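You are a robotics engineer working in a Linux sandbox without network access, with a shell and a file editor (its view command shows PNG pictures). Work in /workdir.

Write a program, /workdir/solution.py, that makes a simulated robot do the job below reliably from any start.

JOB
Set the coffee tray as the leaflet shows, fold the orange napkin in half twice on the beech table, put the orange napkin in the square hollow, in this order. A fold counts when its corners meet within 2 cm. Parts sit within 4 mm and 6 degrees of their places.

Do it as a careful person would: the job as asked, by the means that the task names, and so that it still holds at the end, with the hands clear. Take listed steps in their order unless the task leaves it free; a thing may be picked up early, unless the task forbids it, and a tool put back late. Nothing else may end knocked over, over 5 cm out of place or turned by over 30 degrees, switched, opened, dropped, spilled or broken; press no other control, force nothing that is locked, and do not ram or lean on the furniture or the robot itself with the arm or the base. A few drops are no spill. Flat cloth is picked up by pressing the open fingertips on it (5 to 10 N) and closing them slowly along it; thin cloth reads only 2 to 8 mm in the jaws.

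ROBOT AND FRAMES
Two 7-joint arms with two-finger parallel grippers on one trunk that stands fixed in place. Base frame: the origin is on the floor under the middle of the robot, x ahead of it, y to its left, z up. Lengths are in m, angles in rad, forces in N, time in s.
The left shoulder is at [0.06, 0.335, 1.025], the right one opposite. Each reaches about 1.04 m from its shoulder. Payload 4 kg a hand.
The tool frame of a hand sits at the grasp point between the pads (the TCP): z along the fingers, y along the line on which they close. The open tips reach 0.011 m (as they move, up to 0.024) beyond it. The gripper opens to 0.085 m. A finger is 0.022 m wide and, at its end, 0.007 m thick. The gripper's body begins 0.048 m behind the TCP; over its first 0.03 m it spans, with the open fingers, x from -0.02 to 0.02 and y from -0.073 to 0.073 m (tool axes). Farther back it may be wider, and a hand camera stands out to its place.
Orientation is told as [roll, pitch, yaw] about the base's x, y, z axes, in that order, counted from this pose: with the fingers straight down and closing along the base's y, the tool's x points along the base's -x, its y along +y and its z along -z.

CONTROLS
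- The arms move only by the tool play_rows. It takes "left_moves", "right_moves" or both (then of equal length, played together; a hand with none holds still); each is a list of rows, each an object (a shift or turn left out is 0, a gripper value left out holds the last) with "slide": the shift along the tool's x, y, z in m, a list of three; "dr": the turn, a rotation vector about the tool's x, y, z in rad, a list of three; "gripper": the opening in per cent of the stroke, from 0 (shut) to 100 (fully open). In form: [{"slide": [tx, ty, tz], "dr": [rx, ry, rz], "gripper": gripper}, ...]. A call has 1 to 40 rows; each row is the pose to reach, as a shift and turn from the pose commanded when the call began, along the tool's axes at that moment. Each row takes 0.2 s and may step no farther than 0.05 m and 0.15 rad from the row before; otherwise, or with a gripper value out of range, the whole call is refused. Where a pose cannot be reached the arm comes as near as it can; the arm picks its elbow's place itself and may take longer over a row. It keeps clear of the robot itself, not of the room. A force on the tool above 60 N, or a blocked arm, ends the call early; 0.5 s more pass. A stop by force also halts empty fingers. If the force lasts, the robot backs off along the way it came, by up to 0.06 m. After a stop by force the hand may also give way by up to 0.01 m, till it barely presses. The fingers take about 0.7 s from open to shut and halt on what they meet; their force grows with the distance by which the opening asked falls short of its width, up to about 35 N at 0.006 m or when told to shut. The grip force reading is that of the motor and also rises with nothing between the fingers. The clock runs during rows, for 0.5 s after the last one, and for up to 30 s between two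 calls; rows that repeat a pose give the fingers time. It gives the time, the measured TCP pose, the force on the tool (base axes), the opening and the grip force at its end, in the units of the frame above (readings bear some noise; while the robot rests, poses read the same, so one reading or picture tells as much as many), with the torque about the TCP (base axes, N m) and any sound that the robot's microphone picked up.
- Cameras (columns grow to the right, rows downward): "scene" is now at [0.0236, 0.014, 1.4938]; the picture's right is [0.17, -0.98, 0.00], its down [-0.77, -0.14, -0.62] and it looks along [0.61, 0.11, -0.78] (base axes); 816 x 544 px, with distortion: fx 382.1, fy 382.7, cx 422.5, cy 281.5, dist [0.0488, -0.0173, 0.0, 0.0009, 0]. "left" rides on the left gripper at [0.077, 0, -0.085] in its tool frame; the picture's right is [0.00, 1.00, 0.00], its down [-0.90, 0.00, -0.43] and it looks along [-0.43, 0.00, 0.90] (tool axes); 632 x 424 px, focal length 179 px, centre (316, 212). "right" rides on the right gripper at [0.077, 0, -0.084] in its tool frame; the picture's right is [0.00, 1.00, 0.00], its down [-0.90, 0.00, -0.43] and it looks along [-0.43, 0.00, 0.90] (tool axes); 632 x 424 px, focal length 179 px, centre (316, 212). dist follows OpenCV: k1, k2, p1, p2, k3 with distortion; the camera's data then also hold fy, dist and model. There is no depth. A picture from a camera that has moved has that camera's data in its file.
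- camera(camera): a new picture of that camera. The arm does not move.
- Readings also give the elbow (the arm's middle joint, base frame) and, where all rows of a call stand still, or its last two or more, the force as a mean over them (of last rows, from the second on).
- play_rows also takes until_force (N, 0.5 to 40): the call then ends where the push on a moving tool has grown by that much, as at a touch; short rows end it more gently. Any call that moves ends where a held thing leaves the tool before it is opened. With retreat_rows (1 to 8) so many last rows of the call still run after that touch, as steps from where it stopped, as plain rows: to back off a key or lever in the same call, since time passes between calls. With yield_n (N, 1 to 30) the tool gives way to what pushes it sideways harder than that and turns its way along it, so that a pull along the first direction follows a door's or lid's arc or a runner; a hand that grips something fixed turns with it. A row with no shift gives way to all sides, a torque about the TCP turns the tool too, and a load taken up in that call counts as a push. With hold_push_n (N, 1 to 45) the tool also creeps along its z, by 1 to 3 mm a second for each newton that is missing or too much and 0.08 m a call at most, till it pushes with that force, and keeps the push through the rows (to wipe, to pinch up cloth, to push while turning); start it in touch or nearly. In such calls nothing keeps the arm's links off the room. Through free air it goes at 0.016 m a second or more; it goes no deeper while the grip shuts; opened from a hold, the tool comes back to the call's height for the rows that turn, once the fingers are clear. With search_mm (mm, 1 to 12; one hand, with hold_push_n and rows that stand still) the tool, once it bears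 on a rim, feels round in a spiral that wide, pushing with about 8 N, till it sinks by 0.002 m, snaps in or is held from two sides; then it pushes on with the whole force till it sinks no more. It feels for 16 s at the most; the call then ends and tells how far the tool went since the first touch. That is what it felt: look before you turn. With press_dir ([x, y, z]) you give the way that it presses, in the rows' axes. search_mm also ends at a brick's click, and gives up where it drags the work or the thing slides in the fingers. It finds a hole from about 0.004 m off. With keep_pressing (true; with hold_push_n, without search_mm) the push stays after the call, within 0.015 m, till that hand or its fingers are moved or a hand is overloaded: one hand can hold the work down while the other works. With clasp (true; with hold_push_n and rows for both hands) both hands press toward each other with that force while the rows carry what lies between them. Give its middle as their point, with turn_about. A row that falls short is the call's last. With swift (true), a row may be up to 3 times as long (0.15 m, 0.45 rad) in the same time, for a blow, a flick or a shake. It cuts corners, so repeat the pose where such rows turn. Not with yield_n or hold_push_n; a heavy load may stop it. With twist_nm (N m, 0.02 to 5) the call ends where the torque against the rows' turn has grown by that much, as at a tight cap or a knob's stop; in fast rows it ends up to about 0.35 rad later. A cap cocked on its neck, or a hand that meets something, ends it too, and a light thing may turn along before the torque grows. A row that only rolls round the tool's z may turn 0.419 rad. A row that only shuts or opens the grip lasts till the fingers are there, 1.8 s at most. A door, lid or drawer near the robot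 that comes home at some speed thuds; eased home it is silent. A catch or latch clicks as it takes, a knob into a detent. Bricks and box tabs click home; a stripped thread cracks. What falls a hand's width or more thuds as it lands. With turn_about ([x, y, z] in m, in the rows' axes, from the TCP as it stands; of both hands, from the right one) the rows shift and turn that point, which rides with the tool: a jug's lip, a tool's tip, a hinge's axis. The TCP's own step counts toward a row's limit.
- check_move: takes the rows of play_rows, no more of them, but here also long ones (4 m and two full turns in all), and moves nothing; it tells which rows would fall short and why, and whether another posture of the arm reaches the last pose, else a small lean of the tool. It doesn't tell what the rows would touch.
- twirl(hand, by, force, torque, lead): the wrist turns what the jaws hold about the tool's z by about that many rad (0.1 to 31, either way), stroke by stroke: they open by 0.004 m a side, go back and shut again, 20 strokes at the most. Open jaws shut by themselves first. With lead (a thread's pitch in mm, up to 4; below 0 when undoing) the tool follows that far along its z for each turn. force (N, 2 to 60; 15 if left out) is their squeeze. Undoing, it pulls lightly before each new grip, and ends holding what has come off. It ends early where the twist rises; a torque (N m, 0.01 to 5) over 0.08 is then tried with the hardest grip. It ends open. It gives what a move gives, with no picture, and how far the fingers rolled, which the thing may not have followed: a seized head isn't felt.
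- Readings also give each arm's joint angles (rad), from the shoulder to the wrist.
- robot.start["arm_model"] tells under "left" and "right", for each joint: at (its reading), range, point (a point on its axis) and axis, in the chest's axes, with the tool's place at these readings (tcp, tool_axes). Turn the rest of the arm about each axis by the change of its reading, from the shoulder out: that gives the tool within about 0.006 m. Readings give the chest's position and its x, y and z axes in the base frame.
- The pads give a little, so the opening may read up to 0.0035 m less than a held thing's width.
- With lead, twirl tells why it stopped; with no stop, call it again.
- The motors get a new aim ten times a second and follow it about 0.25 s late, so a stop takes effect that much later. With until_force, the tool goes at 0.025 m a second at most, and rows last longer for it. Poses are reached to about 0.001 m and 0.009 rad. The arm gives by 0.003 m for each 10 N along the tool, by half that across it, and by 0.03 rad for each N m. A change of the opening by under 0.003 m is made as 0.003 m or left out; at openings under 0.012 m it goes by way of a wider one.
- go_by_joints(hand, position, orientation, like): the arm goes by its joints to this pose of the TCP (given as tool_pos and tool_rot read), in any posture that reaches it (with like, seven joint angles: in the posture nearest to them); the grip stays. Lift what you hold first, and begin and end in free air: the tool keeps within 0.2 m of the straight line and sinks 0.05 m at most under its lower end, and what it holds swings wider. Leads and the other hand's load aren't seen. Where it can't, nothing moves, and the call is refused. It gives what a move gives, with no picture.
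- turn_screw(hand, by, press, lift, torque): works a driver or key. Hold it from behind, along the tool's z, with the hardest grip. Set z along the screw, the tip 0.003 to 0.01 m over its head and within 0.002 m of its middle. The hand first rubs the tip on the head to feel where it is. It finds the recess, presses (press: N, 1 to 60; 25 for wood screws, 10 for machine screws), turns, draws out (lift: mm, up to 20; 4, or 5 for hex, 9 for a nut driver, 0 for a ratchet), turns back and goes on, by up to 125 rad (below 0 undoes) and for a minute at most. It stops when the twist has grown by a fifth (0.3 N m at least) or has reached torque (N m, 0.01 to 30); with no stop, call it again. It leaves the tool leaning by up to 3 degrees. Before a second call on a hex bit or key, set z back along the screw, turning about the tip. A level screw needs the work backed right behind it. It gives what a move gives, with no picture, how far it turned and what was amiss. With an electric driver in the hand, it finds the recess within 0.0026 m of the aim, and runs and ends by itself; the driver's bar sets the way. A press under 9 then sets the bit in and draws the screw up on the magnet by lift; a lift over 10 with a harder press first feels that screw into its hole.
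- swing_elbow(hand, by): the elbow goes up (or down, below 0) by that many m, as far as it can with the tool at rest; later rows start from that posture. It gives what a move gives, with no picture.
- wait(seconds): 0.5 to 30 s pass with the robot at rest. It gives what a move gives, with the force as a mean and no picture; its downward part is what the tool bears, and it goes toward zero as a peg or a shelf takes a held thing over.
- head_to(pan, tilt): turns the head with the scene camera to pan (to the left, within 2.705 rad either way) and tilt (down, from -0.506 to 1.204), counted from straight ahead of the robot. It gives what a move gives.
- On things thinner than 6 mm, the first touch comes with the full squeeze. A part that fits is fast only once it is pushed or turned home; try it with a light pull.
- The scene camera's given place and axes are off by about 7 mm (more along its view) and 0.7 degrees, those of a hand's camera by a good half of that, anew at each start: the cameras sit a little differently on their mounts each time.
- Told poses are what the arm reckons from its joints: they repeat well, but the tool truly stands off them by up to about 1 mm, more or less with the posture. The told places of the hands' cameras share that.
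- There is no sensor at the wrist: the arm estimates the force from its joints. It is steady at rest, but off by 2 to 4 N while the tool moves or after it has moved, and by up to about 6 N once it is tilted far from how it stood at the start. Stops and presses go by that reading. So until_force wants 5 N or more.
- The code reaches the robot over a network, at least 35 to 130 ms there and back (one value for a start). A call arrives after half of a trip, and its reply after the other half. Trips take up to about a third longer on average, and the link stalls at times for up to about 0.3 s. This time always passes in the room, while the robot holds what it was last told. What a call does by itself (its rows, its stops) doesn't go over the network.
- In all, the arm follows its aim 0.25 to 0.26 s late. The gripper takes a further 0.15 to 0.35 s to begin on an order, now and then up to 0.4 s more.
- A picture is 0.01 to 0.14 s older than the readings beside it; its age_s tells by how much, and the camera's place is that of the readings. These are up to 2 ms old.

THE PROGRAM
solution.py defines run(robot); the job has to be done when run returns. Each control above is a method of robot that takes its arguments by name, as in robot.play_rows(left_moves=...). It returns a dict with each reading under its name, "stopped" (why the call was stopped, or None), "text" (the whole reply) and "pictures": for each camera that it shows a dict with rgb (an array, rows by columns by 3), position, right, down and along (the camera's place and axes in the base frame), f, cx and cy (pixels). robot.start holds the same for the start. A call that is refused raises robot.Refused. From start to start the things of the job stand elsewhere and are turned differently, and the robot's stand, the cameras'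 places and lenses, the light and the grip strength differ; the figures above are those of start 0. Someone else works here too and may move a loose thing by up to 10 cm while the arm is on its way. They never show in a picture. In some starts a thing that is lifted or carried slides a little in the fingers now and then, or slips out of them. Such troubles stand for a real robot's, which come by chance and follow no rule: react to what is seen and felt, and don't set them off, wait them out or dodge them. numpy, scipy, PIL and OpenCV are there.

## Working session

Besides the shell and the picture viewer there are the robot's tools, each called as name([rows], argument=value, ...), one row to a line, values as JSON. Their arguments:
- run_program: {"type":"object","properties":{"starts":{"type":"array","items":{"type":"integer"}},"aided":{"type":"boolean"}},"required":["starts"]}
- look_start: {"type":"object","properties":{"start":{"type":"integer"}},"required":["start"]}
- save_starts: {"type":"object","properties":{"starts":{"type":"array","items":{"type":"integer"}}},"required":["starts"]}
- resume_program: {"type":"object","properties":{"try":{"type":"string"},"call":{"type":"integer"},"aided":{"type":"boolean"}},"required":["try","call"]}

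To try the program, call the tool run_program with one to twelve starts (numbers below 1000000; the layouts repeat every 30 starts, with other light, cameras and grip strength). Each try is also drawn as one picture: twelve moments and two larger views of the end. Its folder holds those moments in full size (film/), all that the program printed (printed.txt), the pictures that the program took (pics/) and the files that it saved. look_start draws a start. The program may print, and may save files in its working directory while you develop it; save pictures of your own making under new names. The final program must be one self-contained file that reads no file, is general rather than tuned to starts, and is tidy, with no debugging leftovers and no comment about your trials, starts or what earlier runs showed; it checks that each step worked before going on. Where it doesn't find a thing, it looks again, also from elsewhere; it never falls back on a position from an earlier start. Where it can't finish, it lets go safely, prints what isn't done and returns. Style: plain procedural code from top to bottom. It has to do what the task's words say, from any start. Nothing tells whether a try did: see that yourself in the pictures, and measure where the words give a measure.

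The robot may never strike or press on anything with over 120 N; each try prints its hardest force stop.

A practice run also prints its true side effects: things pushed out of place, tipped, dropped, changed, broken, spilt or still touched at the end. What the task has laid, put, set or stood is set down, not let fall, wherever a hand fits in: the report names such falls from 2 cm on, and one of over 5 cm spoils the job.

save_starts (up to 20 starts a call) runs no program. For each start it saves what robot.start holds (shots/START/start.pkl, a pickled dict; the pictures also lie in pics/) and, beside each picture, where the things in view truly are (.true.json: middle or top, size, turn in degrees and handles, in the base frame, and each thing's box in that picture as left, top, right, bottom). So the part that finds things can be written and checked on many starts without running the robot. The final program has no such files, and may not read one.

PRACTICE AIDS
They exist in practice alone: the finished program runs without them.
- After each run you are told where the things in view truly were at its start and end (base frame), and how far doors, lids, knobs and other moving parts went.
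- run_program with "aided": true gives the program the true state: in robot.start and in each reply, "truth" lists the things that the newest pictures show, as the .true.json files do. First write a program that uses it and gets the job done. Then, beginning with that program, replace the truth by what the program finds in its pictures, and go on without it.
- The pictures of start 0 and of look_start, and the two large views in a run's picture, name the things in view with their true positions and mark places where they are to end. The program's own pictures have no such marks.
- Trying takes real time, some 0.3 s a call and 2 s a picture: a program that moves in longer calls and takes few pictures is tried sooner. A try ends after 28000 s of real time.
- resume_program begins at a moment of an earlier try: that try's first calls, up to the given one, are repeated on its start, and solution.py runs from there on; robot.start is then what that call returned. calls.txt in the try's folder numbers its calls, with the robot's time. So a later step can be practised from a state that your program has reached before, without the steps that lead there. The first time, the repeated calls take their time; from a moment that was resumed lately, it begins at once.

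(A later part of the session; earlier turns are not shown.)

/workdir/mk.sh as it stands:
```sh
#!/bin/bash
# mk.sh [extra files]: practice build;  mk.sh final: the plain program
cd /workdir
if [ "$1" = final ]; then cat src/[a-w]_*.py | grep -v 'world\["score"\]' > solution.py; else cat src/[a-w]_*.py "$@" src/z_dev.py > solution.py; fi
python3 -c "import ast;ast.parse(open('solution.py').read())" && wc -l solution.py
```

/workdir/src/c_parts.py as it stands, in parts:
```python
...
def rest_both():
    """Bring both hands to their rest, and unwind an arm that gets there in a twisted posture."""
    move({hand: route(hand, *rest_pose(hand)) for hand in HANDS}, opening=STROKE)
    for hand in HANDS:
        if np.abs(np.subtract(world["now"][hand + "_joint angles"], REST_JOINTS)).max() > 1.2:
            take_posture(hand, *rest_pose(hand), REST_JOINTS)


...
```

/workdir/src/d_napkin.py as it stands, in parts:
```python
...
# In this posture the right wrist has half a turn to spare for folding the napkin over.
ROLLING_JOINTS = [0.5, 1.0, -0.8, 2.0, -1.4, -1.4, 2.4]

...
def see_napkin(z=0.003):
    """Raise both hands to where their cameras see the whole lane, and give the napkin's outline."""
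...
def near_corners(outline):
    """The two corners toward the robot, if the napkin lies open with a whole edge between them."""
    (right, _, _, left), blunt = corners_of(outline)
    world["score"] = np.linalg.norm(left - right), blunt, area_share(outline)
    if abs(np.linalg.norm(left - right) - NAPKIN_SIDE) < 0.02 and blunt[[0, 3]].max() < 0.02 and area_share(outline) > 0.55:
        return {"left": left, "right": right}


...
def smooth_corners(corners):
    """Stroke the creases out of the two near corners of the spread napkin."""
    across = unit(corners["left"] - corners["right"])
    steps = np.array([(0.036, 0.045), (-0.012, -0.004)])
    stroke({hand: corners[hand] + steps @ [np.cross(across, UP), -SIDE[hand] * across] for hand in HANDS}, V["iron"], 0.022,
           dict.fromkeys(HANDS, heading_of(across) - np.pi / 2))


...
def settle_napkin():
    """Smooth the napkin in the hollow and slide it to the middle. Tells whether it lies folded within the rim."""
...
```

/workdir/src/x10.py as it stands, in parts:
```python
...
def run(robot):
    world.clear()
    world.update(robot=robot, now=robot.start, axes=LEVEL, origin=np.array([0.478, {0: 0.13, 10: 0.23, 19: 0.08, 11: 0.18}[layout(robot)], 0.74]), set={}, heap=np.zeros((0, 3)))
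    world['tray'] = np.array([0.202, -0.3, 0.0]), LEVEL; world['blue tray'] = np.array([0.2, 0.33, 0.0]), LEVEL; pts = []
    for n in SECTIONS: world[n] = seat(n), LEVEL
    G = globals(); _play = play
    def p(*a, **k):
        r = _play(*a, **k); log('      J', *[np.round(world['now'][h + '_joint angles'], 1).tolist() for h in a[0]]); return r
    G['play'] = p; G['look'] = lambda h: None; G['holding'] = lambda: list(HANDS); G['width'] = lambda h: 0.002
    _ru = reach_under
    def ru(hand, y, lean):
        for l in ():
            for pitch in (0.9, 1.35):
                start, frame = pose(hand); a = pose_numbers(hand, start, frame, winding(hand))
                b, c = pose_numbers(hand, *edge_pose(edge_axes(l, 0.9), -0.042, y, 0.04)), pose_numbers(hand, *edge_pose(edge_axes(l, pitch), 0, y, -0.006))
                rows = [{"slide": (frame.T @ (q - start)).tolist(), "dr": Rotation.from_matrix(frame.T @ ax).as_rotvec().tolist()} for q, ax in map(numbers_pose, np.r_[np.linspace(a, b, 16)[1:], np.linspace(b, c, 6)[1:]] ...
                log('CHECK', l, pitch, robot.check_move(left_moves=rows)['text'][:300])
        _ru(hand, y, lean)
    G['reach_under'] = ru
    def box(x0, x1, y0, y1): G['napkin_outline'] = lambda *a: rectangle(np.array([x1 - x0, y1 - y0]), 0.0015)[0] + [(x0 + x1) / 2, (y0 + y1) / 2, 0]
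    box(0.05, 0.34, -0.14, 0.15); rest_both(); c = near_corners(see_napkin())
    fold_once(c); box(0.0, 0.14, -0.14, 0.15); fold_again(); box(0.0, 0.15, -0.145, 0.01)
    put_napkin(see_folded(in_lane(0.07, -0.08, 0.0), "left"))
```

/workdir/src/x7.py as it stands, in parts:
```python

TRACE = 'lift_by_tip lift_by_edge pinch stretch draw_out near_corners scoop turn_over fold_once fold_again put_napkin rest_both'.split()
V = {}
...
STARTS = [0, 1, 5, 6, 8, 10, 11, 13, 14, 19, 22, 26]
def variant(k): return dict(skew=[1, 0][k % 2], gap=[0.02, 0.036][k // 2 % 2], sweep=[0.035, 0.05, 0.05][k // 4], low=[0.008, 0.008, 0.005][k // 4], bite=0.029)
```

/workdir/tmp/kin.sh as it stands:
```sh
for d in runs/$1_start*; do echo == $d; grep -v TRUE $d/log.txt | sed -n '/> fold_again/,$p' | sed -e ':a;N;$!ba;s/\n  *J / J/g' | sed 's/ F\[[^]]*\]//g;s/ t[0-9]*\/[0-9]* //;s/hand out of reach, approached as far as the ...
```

```bash
cd /workdir; sh tmp/kin.sh 032 'MISS\|limit\|block\|short\|range' | cut -c1-260; sh tmp/kin.sh 032 | grep -E '#(13|14|18|19|21|23|28|29|35|36|38|39|40|41|43|44|46) ' | cut -c1-220
```

```text
== runs/032_start0
  #32 L8 [45.7, -70.4, 10.9] R(h-0.02 t0.00) w85.1 MISS9  J[0.6, 0.9, 0.2, 1.5, -0.2, 0.7, -0.3]
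  #33 L3 [42.9, -70.3, 57.0] R(h-0.02 t0.00) w85.1 MISS5  J[0.6, 0.8, 0.2, 1.5, -0.2, 0.8, -0.4]
  #48 R5 [87.3, -317.8, 18.6] R(h-0.00 t0.00) w85.8 MISS8  J[0.5, 0.9, 0.5, 1.6, -0.5, 0.8, 0.1]
  #53 R5 [126.8, -299.9, 18.9] R(h-0.00 t0.00) w85.1 MISS8  J[0.5, 1.0, 0.5, 1.4, -0.5, 0.9, 0.1]
  #54 R3 [124.2, -299.7, 65.5] R(h0.00 t0.00) w84.8 MISS4  J[0.5, 0.9, 0.5, 1.4, -0.4, 1.0, 0.0]
== runs/032_start10
  #32 L8 [42.7, -68.5, 12.4] R(h-0.02 t0.01) w85.2 MISS7  J[0.4, 0.8, 0.1, 1.7, -0.1, 0.6, -0.2]
  #48 R5 [86.8, -318.8, 22.5] R(h-0.00 t0.00) w85.2 MISS5  J[0.7, 0.9, 0.5, 1.4, -0.5, 0.9, -0.1]
  #53 R5 [124.5, -299.5, 18.7] R(h0.00 t0.00) w85.2 MISS8  J[0.7, 1.0, 0.5, 1.2, -0.5, 1.0, -0.1]
== runs/032_start19
  #21 L3 [134.3, -101.2, 49.1] R(h1.51 t0.30) w0.0 MISS9 R3 [-6.4, -118.8, 40.6] R(h-1.49 t0.94) w0.0 MISS16 right : row 1 (row 1: the arm would meet the robot's body; short by 0.005 m and 0.07 rad) J[0.5, 1.2, 0.3, 0.7, -0.5, 1.4, -1.8] [1.8, 1.3, 1.1, 2.3, -
   #23 R4 [-6.6, -118.2, 43.9] R(h-1.49 t0.94) w14.1 MISS58 right : row 1 (row 1: the arm would meet the robot's body; short by 0.017 m and 0.0 rad) J[1.8, 1.3, 1.1, 2.3, -2.9, 0.4, 0.0]
   #28 R26 [-9.7, -119.7, 46.2] R(h-1.33 t0.94) w54.8 MISS61 right : row 3 (row 3: the arm would meet the robot's body; short by 0.002 m and 0.122 rad) J[1.8, 1.3, 1.1, 2.3, -3.0, 0.4, 0.4]
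   #29 R28 [-9.7, -119.6, 46.2] R(h-1.33 t0.94) w54.8 MISS24 right : row 1 (row 1: the arm would meet the robot's body; short by 0.002 m and 0.122 rad) J[1.8, 1.3, 1.1, 2.3, -3.0, 0.4, 0.4]
  #32 L8 [45.5, -70.5, 10.8] R(h-0.01 t0.01) w85.3 MISS9  J[0.7, 0.9, 0.1, 1.4, -0.1, 0.8, -0.5]
  #33 L3 [43.4, -69.6, 57.2] R(h-0.01 t0.00) w84.8 MISS4  J[0.7, 0.8, 0.1, 1.4, -0.1, 0.9, -0.5]
   #34 R10 [-9.8, -119.6, 46.2] R(h-1.33 t0.94) w50.0 MISS23 right : row 1 (row 1: the arm would meet the robot's body; short by 0.007 m and 0.0 rad) J[1.8, 1.3, 1.1, 2.3, -3.0, 0.4, 0.4]
  #48 R5 [87.2, -318.8, 21.3] R(h0.01 t0.00) w84.8 MISS6  J[0.9, 1.5, 1.6, 1.6, -1.5, 1.6, 0.8]
  #13 R7 [-30.3, -48.6, 120.6] R(h1.57 t0.90) w40.0  J[1.6, 0.8, 0.6, 1.9, 1.2, 0.4, -0.8]
   #18 R10 [-24.9, 137.0, 7.7] R(h1.66 t1.35) w0.0  J[1.5, 1.4, 0.2, 1.2, -1.6, -1.1, 2.1]
  #19 L31 [132.3, -77.0, 70.1] R(h1.20 t0.30) w0.0 R31 [-2.6, -94.7, 65.9] R(h-1.24 t0.63) w0.0  J[0.4, 1.1, 0.3, 1.0, -0.5, 1.3, -1.3] [1.2, 0.8, 0.3, 1.9, -2.0, -0.3, -0.1]
  #21 L3 [135.0, -108.2, 43.0] R(h1.59 t0.29) w0.0 R3 [-6.9, -128.8, 27.8] R(h-1.57 t1.10) w0.0  J[0.5, 1.2, 0.4, 0.8, -0.6, 1.4, -1.7] [1.1, 1.1, -0.1, 2.1, -1.1, -1.2, -1.6]
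   #23 R4 [-62.5, -128.7, 51.2] R(h-1.57 t1.09) w14.1  J[1.2, 1.0, -0.2, 2.2, -1.3, -1.3, -1.6]
   #28 R27 [-47.6, -131.0, 0.0] R(h1.68 t1.08) w55.0  J[1.4, 1.2, 0.3, 2.2, -1.0, -1.0, 1.1]
   #29 R7 [-14.9, -131.4, 25.1] R(h1.67 t1.35) w55.0  J[1.5, 1.3, 0.3, 2.1, -1.1, -1.1, 1.1]
   #35 L21 [-55.4, 1.1, -4.5] R(h0.72 t1.40) w55.0  J[-1.3, 2.2, -0.8, 2.4, 0.5, -0.4, 0.2]
   #36 L8 [-15.8, -0.2, 24.2] R(h0.83 t1.41) w55.0  J[-1.1, 2.1, -0.8, 2.4, 0.7, -0.8, -0.0]
  #38 L6 [25.4, 2.1, 81.5] R(h1.03 t0.94) w0.0 R6 [24.4, -131.8, 76.4] R(h1.65 t0.90) w0.0  J[-0.7, 1.2, -1.1, 2.3, -0.2, -0.5, -0.7] [1.3, 0.8, 0.4, 2.2, -0.8, -0.6, 1.4]
  #39 L7 [92.3, 2.5, 188.2] R(h1.09 t0.92) w0.0 R7 [91.5, -131.6, 179.9] R(h1.64 t0.76) w0.0  J[-0.7, 0.9, -1.1, 2.0, -0.4, 0.1, -0.9] [1.4, 0.7, 0.9, 1.9, -0.8, 0.1, 1.6]
  #40 L23 [101.3, -225.6, 41.9] R(h1.09 t0.92) w0.0 R23 [96.8, -360.9, 40.0] R(h1.64 t0.76) w0.0  J[-0.1, 1.3, -1.0, 1.8, -0.4, -0.5, -0.9] [0.0, 0.8, -0.2, 2.3, -0.2, -0.8, 1.7]
   #41 L2 [101.4, -225.7, 44.2] R(h1.09 t0.92) w14.1 R2 [96.5, -361.0, 43.3] R(h1.64 t0.76) w14.1  J[-0.1, 1.3, -1.0, 1.8, -0.4, -0.5, -0.9] [0.0, 0.8, -0.2, 2.3, -0.2, -0.7, 1.7]
  #43 L6 [112.9, -132.1, 203.9] R(h1.49 t0.42) w14.1 R6 [101.9, -434.4, 203.5] R(h1.58 t0.21) w14.1  J[0.5, 0.6, 0.1, 1.4, -0.5, 0.8, -1.7] [0.1, 0.5, 0.1, 1.6, -0.2, 0.9, 1.7]
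  #44 L16 [14.4, 362.0, 258.5] R(h0.00 t0.20) w14.1  J[-0.4, 0.3, 0.0, 1.7, -0.1, 1.0, 0.5]
  #46 R3 [130.0, -319.2, 67.1] R(h0.01 t0.00) w84.8  J[0.5, 0.9, 0.5, 1.4, -0.4, 1.0, 0.1]
  #13 R7 [-29.1, -50.3, 119.3] R(h1.57 t0.90) w39.9  J[1.6, 0.9, 0.5, 1.6, 0.9, 0.6, -0.5]
   #18 R10 [-25.4, 136.8, 7.3] R(h1.67 t1.35) w0.0  J[1.4, 1.6, -0.3, 0.6, -1.3, -1.3, 2.5]
  #19 L31 [132.3, -76.4, 70.4] R(h1.20 t0.29) w0.0 R31 [-2.0, -95.7, 64.7] R(h-1.24 t0.62) w0.0  J[0.3, 1.0, 0.3, 1.1, -0.5, 1.3, -1.1] [0.8, 1.0, -0.6, 1.6, -1.7, -1.0, -0.1]
  #21 L2 [134.5, -107.4, 43.1] R(h1.59 t0.30) w0.0 R2 [-8.7, -129.1, 28.6] R(h-1.57 t1.10) w0.0  J[0.4, 1.1, 0.4, 1.0, -0.6, 1.3, -1.5] [1.0, 1.2, -0.4, 1.8, -1.3, -1.3, -1.2]
   #23 R4 [-65.4, -128.9, 51.5] R(h-1.57 t1.10) w13.9  J[1.1, 1.1, -0.4, 1.9, -1.4, -1.4, -1.3]
   #28 R27 [-46.6, -130.6, 0.9] R(h1.67 t1.08) w55.3  J[1.2, 1.2, -0.1, 1.9, -1.2, -1.2, 1.6]
   #29 R7 [-15.2, -132.3, 24.0] R(h1.67 t1.34) w55.3  J[1.3, 1.3, -0.0, 1.8, -1.2, -1.3, 1.6]
   #35 L21 [-55.0, 1.6, -4.0] R(h0.72 t1.40) w55.3  J[-1.6, 2.0, -0.8, 2.3, -0.2, -0.0, 0.8]
   #36 L8 [-16.8, -1.1, 23.9] R(h0.83 t1.40) w55.3  J[-1.6, 2.1, -1.0, 2.3, -0.1, -0.2, 0.8]
  #38 L5 [23.3, 1.7, 77.2] R(h0.94 t1.10) w0.0 R5 [24.4, -132.0, 76.2] R(h1.65 t0.91) w0.0  J[-1.2, 1.7, -1.3, 2.3, -0.7, -0.4, 0.4] [1.0, 0.9, -0.1, 1.9, -1.3, -0.8, 2.0]
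  #39 L7 [91.7, 1.5, 187.6] R(h1.09 t0.92) w0.0 R7 [91.4, -131.7, 180.2] R(h1.64 t0.75) w0.0  J[-0.8, 0.7, -0.7, 2.0, -1.0, 0.5, -0.2] [0.8, 0.7, -0.2, 1.6, -1.9, -0.7, 2.8]
  #40 L23 [102.9, -226.0, 41.3] R(h1.09 t0.92) w0.0 R23 [96.5, -359.7, 39.9] R(h1.64 t0.76) w0.0  J[-0.4, 1.5, -1.2, 2.0, -0.7, -0.5, -0.3] [0.2, 0.9, -0.5, 2.2, -0.7, -0.8, 2.0]
   #41 L2 [102.3, -226.2, 43.3] R(h1.09 t0.92) w13.9 R2 [96.6, -359.6, 42.3] R(h1.64 t0.76) w13.9  J[-0.4, 1.5, -1.2, 2.0, -0.7, -0.5, -0.3] [0.2, 0.9, -0.5, 2.2, -0.7, -0.8, 2.0]
  #43 L6 [115.0, -133.7, 202.7] R(h1.49 t0.42) w13.9 R6 [102.2, -432.9, 202.6] R(h1.58 t0.21) w13.9  J[0.4, 0.6, 0.3, 1.6, -0.7, 0.9, -1.3] [0.4, 0.5, 0.2, 1.6, -0.1, 0.9, 1.4]
  #44 L16 [15.4, 264.4, 259.9] R(h-0.00 t0.20) w13.9  J[-0.3, 0.3, 0.2, 1.7, -0.2, 1.0, 0.5]
  #46 R4 [129.7, -318.4, 66.9] R(h-0.00 t0.01) w85.2  J[0.7, 0.9, 0.5, 1.2, -0.5, 1.1, -0.1]
  #13 R7 [-29.3, -48.7, 120.2] R(h1.57 t0.90) w39.9  J[1.1, 0.7, -0.2, 2.0, 1.7, 0.9, -1.1]
   #18 R10 [-24.7, 137.4, 7.2] R(h1.67 t1.35) w0.0  J[1.6, 1.4, 0.4, 1.4, -1.7, -0.9, 1.9]
  #19 L31 [131.5, -76.4, 69.1] R(h1.19 t0.30) w0.0 R31 [-2.5, -94.7, 65.9] R(h-1.25 t0.63) w0.0  J[0.5, 1.1, 0.2, 0.8, -0.5, 1.4, -1.4] [1.4, 0.8, 0.7, 2.1, -2.4, -0.0, 0.3]
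  #21 L3 [134.3, -101.2, 49.1] R(h1.51 t0.30) w0.0 MISS9 R3 [-6.4, -118.8, 40.6] R(h-1.49 t0.94) w0.0 MISS16 right : row 1 (row 1: the arm would meet the robot's body; short by 0.005 m and 0.07 rad) J[0.5, 1.2, 0.3, 0.7,
   #23 R4 [-6.6, -118.2, 43.9] R(h-1.49 t0.94) w14.1 MISS58 right : row 1 (row 1: the arm would meet the robot's body; short by 0.017 m and 0.0 rad) J[1.8, 1.3, 1.1, 2.3, -2.9, 0.4, 0.0]
   #28 R26 [-9.7, -119.7, 46.2] R(h-1.33 t0.94) w54.8 MISS61 right : row 3 (row 3: the arm would meet the robot's body; short by 0.002 m and 0.122 rad) J[1.8, 1.3, 1.1, 2.3, -3.0, 0.4, 0.4]
   #29 R28 [-9.7, -119.6, 46.2] R(h-1.33 t0.94) w54.8 MISS24 right : row 1 (row 1: the arm would meet the robot's body; short by 0.002 m and 0.122 rad) J[1.8, 1.3, 1.1, 2.3, -3.0, 0.4, 0.4]
   #35 L21 [-55.1, 0.4, -4.1] R(h0.73 t1.40) w54.8  J[-1.0, 2.2, -0.8, 2.4, 0.7, -0.7, 0.0]
   #36 L8 [-16.7, -0.1, 24.3] R(h0.83 t1.41) w54.8  J[-0.8, 2.1, -0.8, 2.4, 0.7, -1.1, -0.1]
  #38 L21 [25.1, 1.7, 80.9] R(h1.02 t0.96) w0.0 R21 [36.1, -121.8, 107.4] R(h1.65 t0.90) w50.0  J[-0.6, 1.3, -1.2, 2.4, -0.3, -0.7, -0.6] [1.7, 1.7, 1.8, 2.3, -2.1, 1.1, 2.2]
  #39 L7 [92.2, 2.4, 187.7] R(h1.09 t0.92) w0.0 R7 [104.5, -122.1, 210.4] R(h1.64 t0.75) w50.0  J[-0.6, 0.9, -1.1, 2.0, -0.7, -0.0, -0.7] [1.5, 1.4, 1.9, 1.9, -1.7, 1.2, 2.2]
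  #40 L23 [102.4, -230.9, 42.2] R(h1.08 t0.93) w0.0 R23 [96.4, -355.0, 41.7] R(h1.64 t0.76) w50.4  J[0.0, 1.4, -1.1, 1.7, -0.6, -0.5, -0.7] [1.0, 1.7, 1.7, 2.4, -2.4, 1.7, 2.9]
   #41 L2 [102.2, -230.9, 45.2] R(h1.08 t0.93) w14.1 R2 [95.6, -354.8, 41.9] R(h1.64 t0.76) w14.5  J[0.0, 1.4, -1.1, 1.7, -0.6, -0.5, -0.7] [1.0, 1.7, 1.7, 2.4, -2.4, 1.7, 2.9]
  #43 L6 [112.7, -139.2, 204.8] R(h1.49 t0.42) w14.1 R6 [101.9, -429.3, 201.8] R(h1.59 t0.20) w14.5  J[0.7, 0.7, 0.4, 1.3, -0.6, 0.9, -1.7] [0.7, 1.1, 1.8, 1.7, -1.3, 1.7, 2.6]
  #44 L16 [15.6, 414.3, 257.3] R(h0.00 t0.20) w14.1  J[-0.2, 0.3, 0.3, 1.7, -0.2, 1.0, 0.6]
  #46 R3 [129.8, -318.5, 67.7] R(h0.00 t0.00) w84.8  J[0.8, 1.4, 1.7, 1.4, -1.4, 1.7, 0.7]
```

```bash
cd /workdir; python3 - <<'E'
p='src/d_napkin.py'; s=open(p).read()
s=s.replace('ROLLING_JOINTS = [1.1, 0.8, 0.0, 2.0, -1.4, -0.8, 1.7]','ROLLING_JOINTS = [0.5, 1.0, -0.8, 2.0, -1.4, -1.4, 2.4]')
open(p,'w').write(s)
p='src/x10.py'; s=open(p).read()
s=s.replace("c = near_corners(see_napkin()); smooth_corners(c); see_napkin()","rest_both(); c = near_corners(see_napkin())").replace("; box(0.085, 0.235, -0.375, -0.225); settle_napkin(); rest_both()","")
open(p,'w').write(s)
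E
grep -n "ROLLING_JOINTS" src/d_napkin.py; ./mk.sh src/x10.py
```

```text
11:ROLLING_JOINTS = [0.5, 1.0, -0.8, 2.0, -1.4, -1.4, 2.4]
418:    take_posture("right", *pose("right"), ROLLING_JOINTS)
1807 solution.py
```

run_program(starts=[0,10,19,22], aided=true)

```text
start 0: the program ran to its end; ended at 114 s after 41 calls; force stops 0; side effects: none; picture: runs/033_start0/film.png
truly, at the start (base frame, m): copper cup holder middle [0.625, 0.381, 0.763], turned -91.0 degrees; porcelain cup middle [0.626, 0.466, 0.765], turned -91.0 degrees; copper dome middle [0.735, 0.38, 0.763], turned -91.0 degrees; teal tumbler middle [0.746, 0.463, 0.781], turned -91.0 degrees; brass sweet dish middle [0.762, 0.544, 0.761], turned -91.0 degrees; pink sweet middle [0.612, 0.547, 0.752], turned -91.0 degrees; brass dish lid middle [0.687, 0.545, 0.76], turned -91.0 degrees; orange napkin middle [0.672, 0.165, 0.762], its own corners [[0.668, 0.162, 0.74], [0.771, 0.199, 0.741], [0.711, 0.127, 0.783], [0.548, 0.16, 0.741]], 22% lying open; beech table top [0.88, 0.13, 0.74], turned -90.0 degrees; square hollow top [0.632, -0.17, 0.748], turned -90.0 degrees; blue cup tray middle [0.686, 0.46, 0.747], turned -91.0 degrees; walnut coffee tray middle [0.68, -0.17, 0.748], turned -90.0 degrees
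truly, at the end (base frame, m): copper cup holder middle [0.625, 0.381, 0.763], turned -91.0 degrees; porcelain cup middle [0.626, 0.466, 0.765], turned -91.0 degrees; copper dome middle [0.735, 0.38, 0.763], turned -91.0 degrees; teal tumbler middle [0.746, 0.463, 0.781], turned -91.0 degrees; brass sweet dish middle [0.762, 0.544, 0.761], turned -91.0 degrees; pink sweet middle [0.612, 0.547, 0.752], turned -91.0 degrees; brass dish lid middle [0.687, 0.545, 0.76], turned -91.0 degrees; orange napkin middle [0.672, 0.165, 0.762], its own corners [[0.668, 0.162, 0.74], [0.771, 0.199, 0.741], [0.711, 0.127, 0.783], [0.548, 0.16, 0.741]], 22% lying open; beech table top [0.88, 0.13, 0.74], turned -90.0 degrees; square hollow top [0.632, -0.17, 0.748], turned -90.0 degrees; walnut coffee tray middle [0.68, -0.17, 0.748], turned -90.0 degrees
real 178 clock 114.4

start 10: the program ran to its end; ended at 123 s after 41 calls; force stops 0; side effects: none; picture: runs/033_start10/film.png
truly, at the start (base frame, m): copper cup holder middle [0.615, 0.469, 0.763], turned -152.0 degrees; porcelain cup middle [0.631, 0.56, 0.765], turned -89.0 degrees; copper dome middle [0.743, 0.478, 0.763], turned -89.0 degrees; teal tumbler middle [0.751, 0.561, 0.781], turned -89.0 degrees; brass sweet dish middle [0.764, 0.644, 0.761], turned -89.0 degrees; pink sweet middle [0.614, 0.64, 0.752], turned -89.0 degrees; brass dish lid middle [0.689, 0.642, 0.76], turned -89.0 degrees; orange napkin middle [0.628, 0.19, 0.758], its own corners [[0.615, 0.189, 0.741], [0.704, 0.242, 0.741], [0.628, 0.129, 0.76], [0.492, 0.183, 0.741]], 21% lying open; beech table top [0.88, 0.23, 0.74], turned -90.0 degrees; square hollow top [0.632, -0.07, 0.748], turned -90.0 degrees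; blue cup tray middle [0.691, 0.557, 0.747], turned -89.0 degrees
truly, at the end (base frame, m): copper cup holder middle [0.615, 0.469, 0.763], turned -152.0 degrees; porcelain cup middle [0.631, 0.56, 0.765], turned -89.0 degrees; copper dome middle [0.743, 0.478, 0.763], turned -89.0 degrees; teal tumbler middle [0.751, 0.561, 0.781], turned -89.0 degrees; brass sweet dish middle [0.764, 0.644, 0.761], turned -89.0 degrees; pink sweet middle [0.614, 0.64, 0.752], turned -89.0 degrees; brass dish lid middle [0.689, 0.642, 0.76], turned -89.0 degrees; orange napkin middle [0.618, 0.191, 0.756], its own corners [[0.611, 0.192, 0.741], [0.704, 0.242, 0.741], [0.596, 0.126, 0.746], [0.484, 0.181, 0.741]], 22% lying open; square hollow top [0.632, -0.07, 0.748], turned -90.0 degrees; walnut coffee tray middle [0.68, -0.07, 0.748], turned -90.0 degrees
real 216 clock 123.2

start 19: the program ran to its end; ended at 116 s after 41 calls; force stops 0; side effects: none; picture: runs/033_start19/film.png
truly, at the start (base frame, m): copper cup holder middle [0.604, 0.343, 0.763], turned -95.0 degrees; porcelain cup middle [0.632, 0.421, 0.765], turned -157.0 degrees; copper dome middle [0.713, 0.333, 0.763], turned -95.0 degrees; teal tumbler middle [0.731, 0.415, 0.781], turned -95.0 degrees; brass sweet dish middle [0.753, 0.495, 0.761], turned -95.0 degrees; pink sweet middle [0.604, 0.508, 0.752], turned -95.0 degrees; brass dish lid middle [0.678, 0.502, 0.76], turned -95.0 degrees; orange napkin middle [0.684, 0.075, 0.766], its own corners [[0.687, 0.065, 0.744], [0.787, 0.084, 0.742], [0.694, 0.035, 0.785], [0.566, 0.087, 0.741]], 20% lying open; beech table top [0.88, 0.08, 0.74], turned -90.0 degrees; square hollow top [0.632, -0.22, 0.748], turned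 -90.0 degrees; blue cup tray middle [0.671, 0.417, 0.747], turned -95.0 degrees; walnut coffee tray middle [0.68, -0.22, 0.748], turned -90.0 degrees
truly, at the end (base frame, m): copper cup holder middle [0.604, 0.343, 0.763], turned -95.0 degrees; porcelain cup middle [0.632, 0.421, 0.765], turned -157.0 degrees; copper dome middle [0.713, 0.333, 0.763], turned -95.0 degrees; teal tumbler middle [0.731, 0.415, 0.781], turned -95.0 degrees; brass sweet dish middle [0.753, 0.495, 0.761], turned -95.0 degrees; pink sweet middle [0.604, 0.508, 0.752], turned -95.0 degrees; brass dish lid middle [0.678, 0.502, 0.76], turned -95.0 degrees; orange napkin middle [0.684, 0.075, 0.766], its own corners [[0.687, 0.065, 0.744], [0.787, 0.084, 0.742], [0.694, 0.035, 0.785], [0.566, 0.087, 0.741]], 20% lying open; beech table top [0.88, 0.08, 0.74], turned -90.0 degrees; square hollow top [0.632, -0.22, 0.748], turned -90.0 degrees; walnut coffee tray middle [0.68, -0.22, 0.748], turned -90.0 degrees
real 172 clock 115.5

start 22: the program crashed; ended at 0 s after 0 calls; force stops 0; side effects: none; picture: runs/033_start22/film.png
truly, at the start (base frame, m): copper cup holder middle [0.642, 0.318, 0.763], turned -58.0 degrees; porcelain cup middle [0.616, 0.411, 0.765], turned -90.0 degrees; copper dome middle [0.726, 0.325, 0.763], turned -90.0 degrees; teal tumbler middle [0.736, 0.408, 0.781], turned -90.0 degrees; brass sweet dish middle [0.752, 0.49, 0.761], turned -90.0 degrees; pink sweet middle [0.602, 0.491, 0.752], turned -90.0 degrees; brass dish lid middle [0.677, 0.491, 0.76], turned -90.0 degrees; orange napkin middle [0.699, 0.086, 0.762], its own corners [[0.697, 0.058, 0.74], [0.782, 0.091, 0.741], [0.612, 0.102, 0.767], [0.596, 0.051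, 0.741]], 21% lying open; beech table top [0.88, 0.08, 0.74], turned -90.0 degrees; square hollow top [0.632, -0.22, 0.748], turned -90.0 degrees; walnut coffee tray middle [0.68, -0.22, 0.748], turned -90.0 degrees; blue cup tray middle [0.676, 0.406, 0.747], turned -90.0 degrees
truly, at the end (base frame, m): copper cup holder middle [0.642, 0.318, 0.763], turned -58.0 degrees; porcelain cup middle [0.616, 0.411, 0.765], turned -90.0 degrees; copper dome middle [0.726, 0.325, 0.763], turned -90.0 degrees; teal tumbler middle [0.736, 0.408, 0.781], turned -90.0 degrees; brass sweet dish middle [0.752, 0.49, 0.761], turned -90.0 degrees; pink sweet middle [0.602, 0.491, 0.752], turned -90.0 degrees; brass dish lid middle [0.677, 0.491, 0.76], turned -90.0 degrees; orange napkin middle [0.699, 0.086, 0.762], its own corners [[0.697, 0.058, 0.74], [0.782, 0.091, 0.741], [0.612, 0.102, 0.767], [0.596, 0.051, 0.741]], 21% lying open; beech table top [0.88, 0.08, 0.74], turned -90.0 degrees; square hollow top [0.632, -0.22, 0.748], turned -90.0 degrees; walnut coffee tray middle [0.68, -0.22, 0.748], turned -90.0 degrees; blue cup tray middle [0.676, 0.406, 0.747], turned -90.0 degrees
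Traceback (most recent call last):
  File "solution.py", line 1805, in run
    try: _run(Spy(robot))
         ~~~~^^^^^^^^^^^^
  File "solution.py", line 1718, in run
    world.update(robot=robot, now=robot.start, axes=LEVEL, origin=np.array([0.478, {0: 0.13, 10: 0.23, 19: 0.08, 11: 0.18}[layout(robot)], 0.74]), set={}, heap=np.zeros((0, 3)))
                                                                                   ~~~~~~~~~~~~~~~~~~~~~~~~~~~~~~~~~~~~~~~^^^^^^^^^^^^^^^
KeyError: 22

Traceback (most recent call last):
  File "solution.py", line 1807, in run
    print('real', round(time.time() - T0), 'clock', world['now']['clock'])
                                                    ~~~~~^^^^^^^
KeyError: 'now'
```

```bash
cd /workdir; N=$(ls runs | tail -1 | cut -c1-3); echo $N; sh tmp/kin.sh $N 'limit\|block\|short\|range' | cut -c1-260; sh tmp/kin.sh $N | grep -E '==|R10 |R31 |R30 |L[23] .* R[23] .*w0.0|L2[23] .* R2[23]' | cut -c1-200
```

```text
033
== runs/033_start0
== runs/033_start10
== runs/033_start19
== runs/033_start22
== runs/033_start0
   #16 R10 [-23.7, 135.9, 6.6] R(h1.67 t1.35) w0.0  J[1.2, 1.5, -0.5, 1.2, -1.1, -1.6, 2.2]
  #17 L31 [131.1, -75.1, 70.7] R(h1.19 t0.30) w0.0 R31 [-1.4, -95.5, 65.6] R(h-1.24 t0.62) w0.0  J[0.5, 1.0, 0.4, 1.0, -0.6, 1.4, -1.3] [0.4, 1.1, -1.1, 1.9, -1.4, -1.3, -0.3]
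  #19 L3 [133.5, -106.9, 43.4] R(h1.60 t0.30) w0.0 R3 [-7.1, -129.5, 27.9] R(h-1.57 t1.10) w0.0  J[0.5, 1.2, 0.4, 0.8, -0.6, 1.4, -1.7] [0.6, 1.3, -0.7, 2.1, -1.0, -1.8, -1.3]
   #32 R10 [-24.0, -130.5, 7.4] R(h1.67 t1.35) w0.0  J[1.2, 1.4, -0.1, 2.1, -1.1, -1.6, 1.3]
  #38 L23 [101.4, -226.7, 41.6] R(h1.09 t0.93) w0.0 R23 [94.4, -359.0, 39.7] R(h1.64 t0.76) w0.0  J[-0.1, 1.3, -1.0, 1.8, -0.4, -0.5, -0.9] [-0.1, 0.9, -0.5, 2.3, -0.4, -0.8, 2.0]
== runs/033_start10
   #16 R10 [-26.0, 136.9, 7.3] R(h1.67 t1.35) w0.0  J[1.4, 1.6, -0.3, 0.6, -1.3, -1.3, 2.5]
  #17 L31 [131.4, -75.8, 70.3] R(h1.20 t0.30) w0.0 R31 [-3.2, -95.1, 66.4] R(h-1.25 t0.63) w0.0  J[0.3, 1.0, 0.4, 1.1, -0.5, 1.3, -1.1] [0.8, 1.0, -0.6, 1.6, -1.7, -1.0, -0.1]
  #19 L3 [134.3, -108.2, 42.1] R(h1.59 t0.30) w0.0 R3 [-9.6, -128.7, 27.4] R(h-1.57 t1.10) w0.0  J[0.4, 1.1, 0.4, 1.0, -0.6, 1.4, -1.5] [1.0, 1.2, -0.3, 1.8, -1.3, -1.3, -1.2]
   #32 R10 [-24.9, -131.0, 6.1] R(h1.67 t1.35) w0.0  J[1.3, 1.3, -0.0, 1.8, -1.2, -1.4, 1.6]
  #38 L23 [102.6, -225.5, 39.6] R(h1.09 t0.92) w0.0 R23 [96.7, -361.4, 40.1] R(h1.64 t0.75) w0.0  J[-0.4, 1.5, -1.3, 2.0, -0.7, -0.6, -0.3] [0.2, 0.9, -0.5, 2.2, -0.7, -0.8, 2.0]
== runs/033_start19
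   #16 R10 [-24.6, 135.7, 6.5] R(h1.67 t1.35) w0.0  J[1.0, 1.5, -0.6, 1.4, -0.9, -1.7, 2.1]
  #17 L31 [131.0, -77.1, 71.8] R(h1.19 t0.29) w0.0 R31 [-2.2, -95.8, 64.9] R(h-1.24 t0.62) w0.0  J[0.5, 1.1, 0.3, 0.8, -0.5, 1.4, -1.4] [0.2, 1.4, -1.4, 2.0, -1.2, -1.7, -0.2]
  #19 L2 [134.4, -108.5, 44.3] R(h1.60 t0.31) w0.0 R2 [-7.4, -130.0, 27.6] R(h-1.57 t1.10) w0.0  J[0.5, 1.2, 0.3, 0.7, -0.6, 1.5, -1.8] [0.5, 1.4, -0.8, 2.2, -0.9, -1.9, -1.3]
   #32 R10 [-25.1, -132.1, 7.2] R(h1.66 t1.35) w0.0  J[1.3, 1.4, 0.1, 2.2, -1.1, -1.5, 1.1]
  #38 L23 [101.0, -225.2, 40.5] R(h1.09 t0.92) w0.0 R23 [96.9, -361.4, 39.9] R(h1.64 t0.76) w0.0  J[0.0, 1.3, -1.0, 1.7, -0.5, -0.5, -0.8] [-0.2, 0.8, -0.4, 2.3, -0.2, -0.8, 1.9]
== runs/033_start22
```

```bash
cd /workdir; python3 - <<'E'
p='src/x7.py'; s=open(p).read()
s=s.replace("near_corners scoop turn_over","near_corners reach_under clamp smooth_corners settle_napkin turn_over")
s=s[:s.index('def variant')]+"def variant(k): return dict(skew=0, gap=0.02, sweep=0.05, low=0.005, bite=0.027, push=[0.018, 0.0][k % 2], inset=[0.008, 0.011][k // 2 % 2], iron=[0.004, 0.0025, 0.004][k // 4], inner=[0.016, 0.011, 0.013][k // 4], flat=1.1)\n"
open(p,'w').write(s)
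E
cat tmp/fk.py | head -30; ./mk.sh src/x7.py; python3 tmp/fake.py 025_start11 "exec(open('tmp/fk.py').read())" 2>&1 | tail -5
```

```text
V=dict(skew=0, gap=0.02, sweep=0.05, low=0.005, bite=0.027, iron=0.004, push=0.018, inset=0.011, inner=0.016, flat=1.15); VERB=1
def result(*a): print(a)
o=at(100); smooth_corners(near_corners(o)); print(fold_once(near_corners(o))); o=at(109); print(fold_again()); o=at(126); o=see_folded(in_lane(0.07,-0.08,0.),'left'); print(measures(o))
print(put_napkin(o)); at(137); settle_napkin()
1813 solution.py
    ~~~~~~~~~~~~^^^^^^^^^^^^^^^^^^^^^^^^^^^^^^^^^^^^^^^^^
  File "/workdir/src/c_parts.py", line 33, in take_posture
    with contextlib.suppress(world["robot"].Refused):
                             ^^^^^^^^^^^^^^^^^^^^^^
AttributeError: 'Fake' object has no attribute 'Refused'
```

```bash
cd /workdir; sed -i '2a take_posture = lambda *a: None' tmp/fk.py; python3 tmp/fake.py 025_start11 "exec(open('tmp/fk.py').read())" 2>&1 | tail -5 | cut -c1-200
```

```text
    r [ 132 -300    3] h0.0 z[0. 0.] 
    r [ 125 -305    3] h-0.0 z[0. 0.] 
    r [ 125 -305   53] h-0.0 z[0. 0.] 
    r [ 104 -323  132] h0.4 z[0.09 0.03] 
('end', array([0.1515, 0.1455, 0.1548, 0.156 , 0.9796]))
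```

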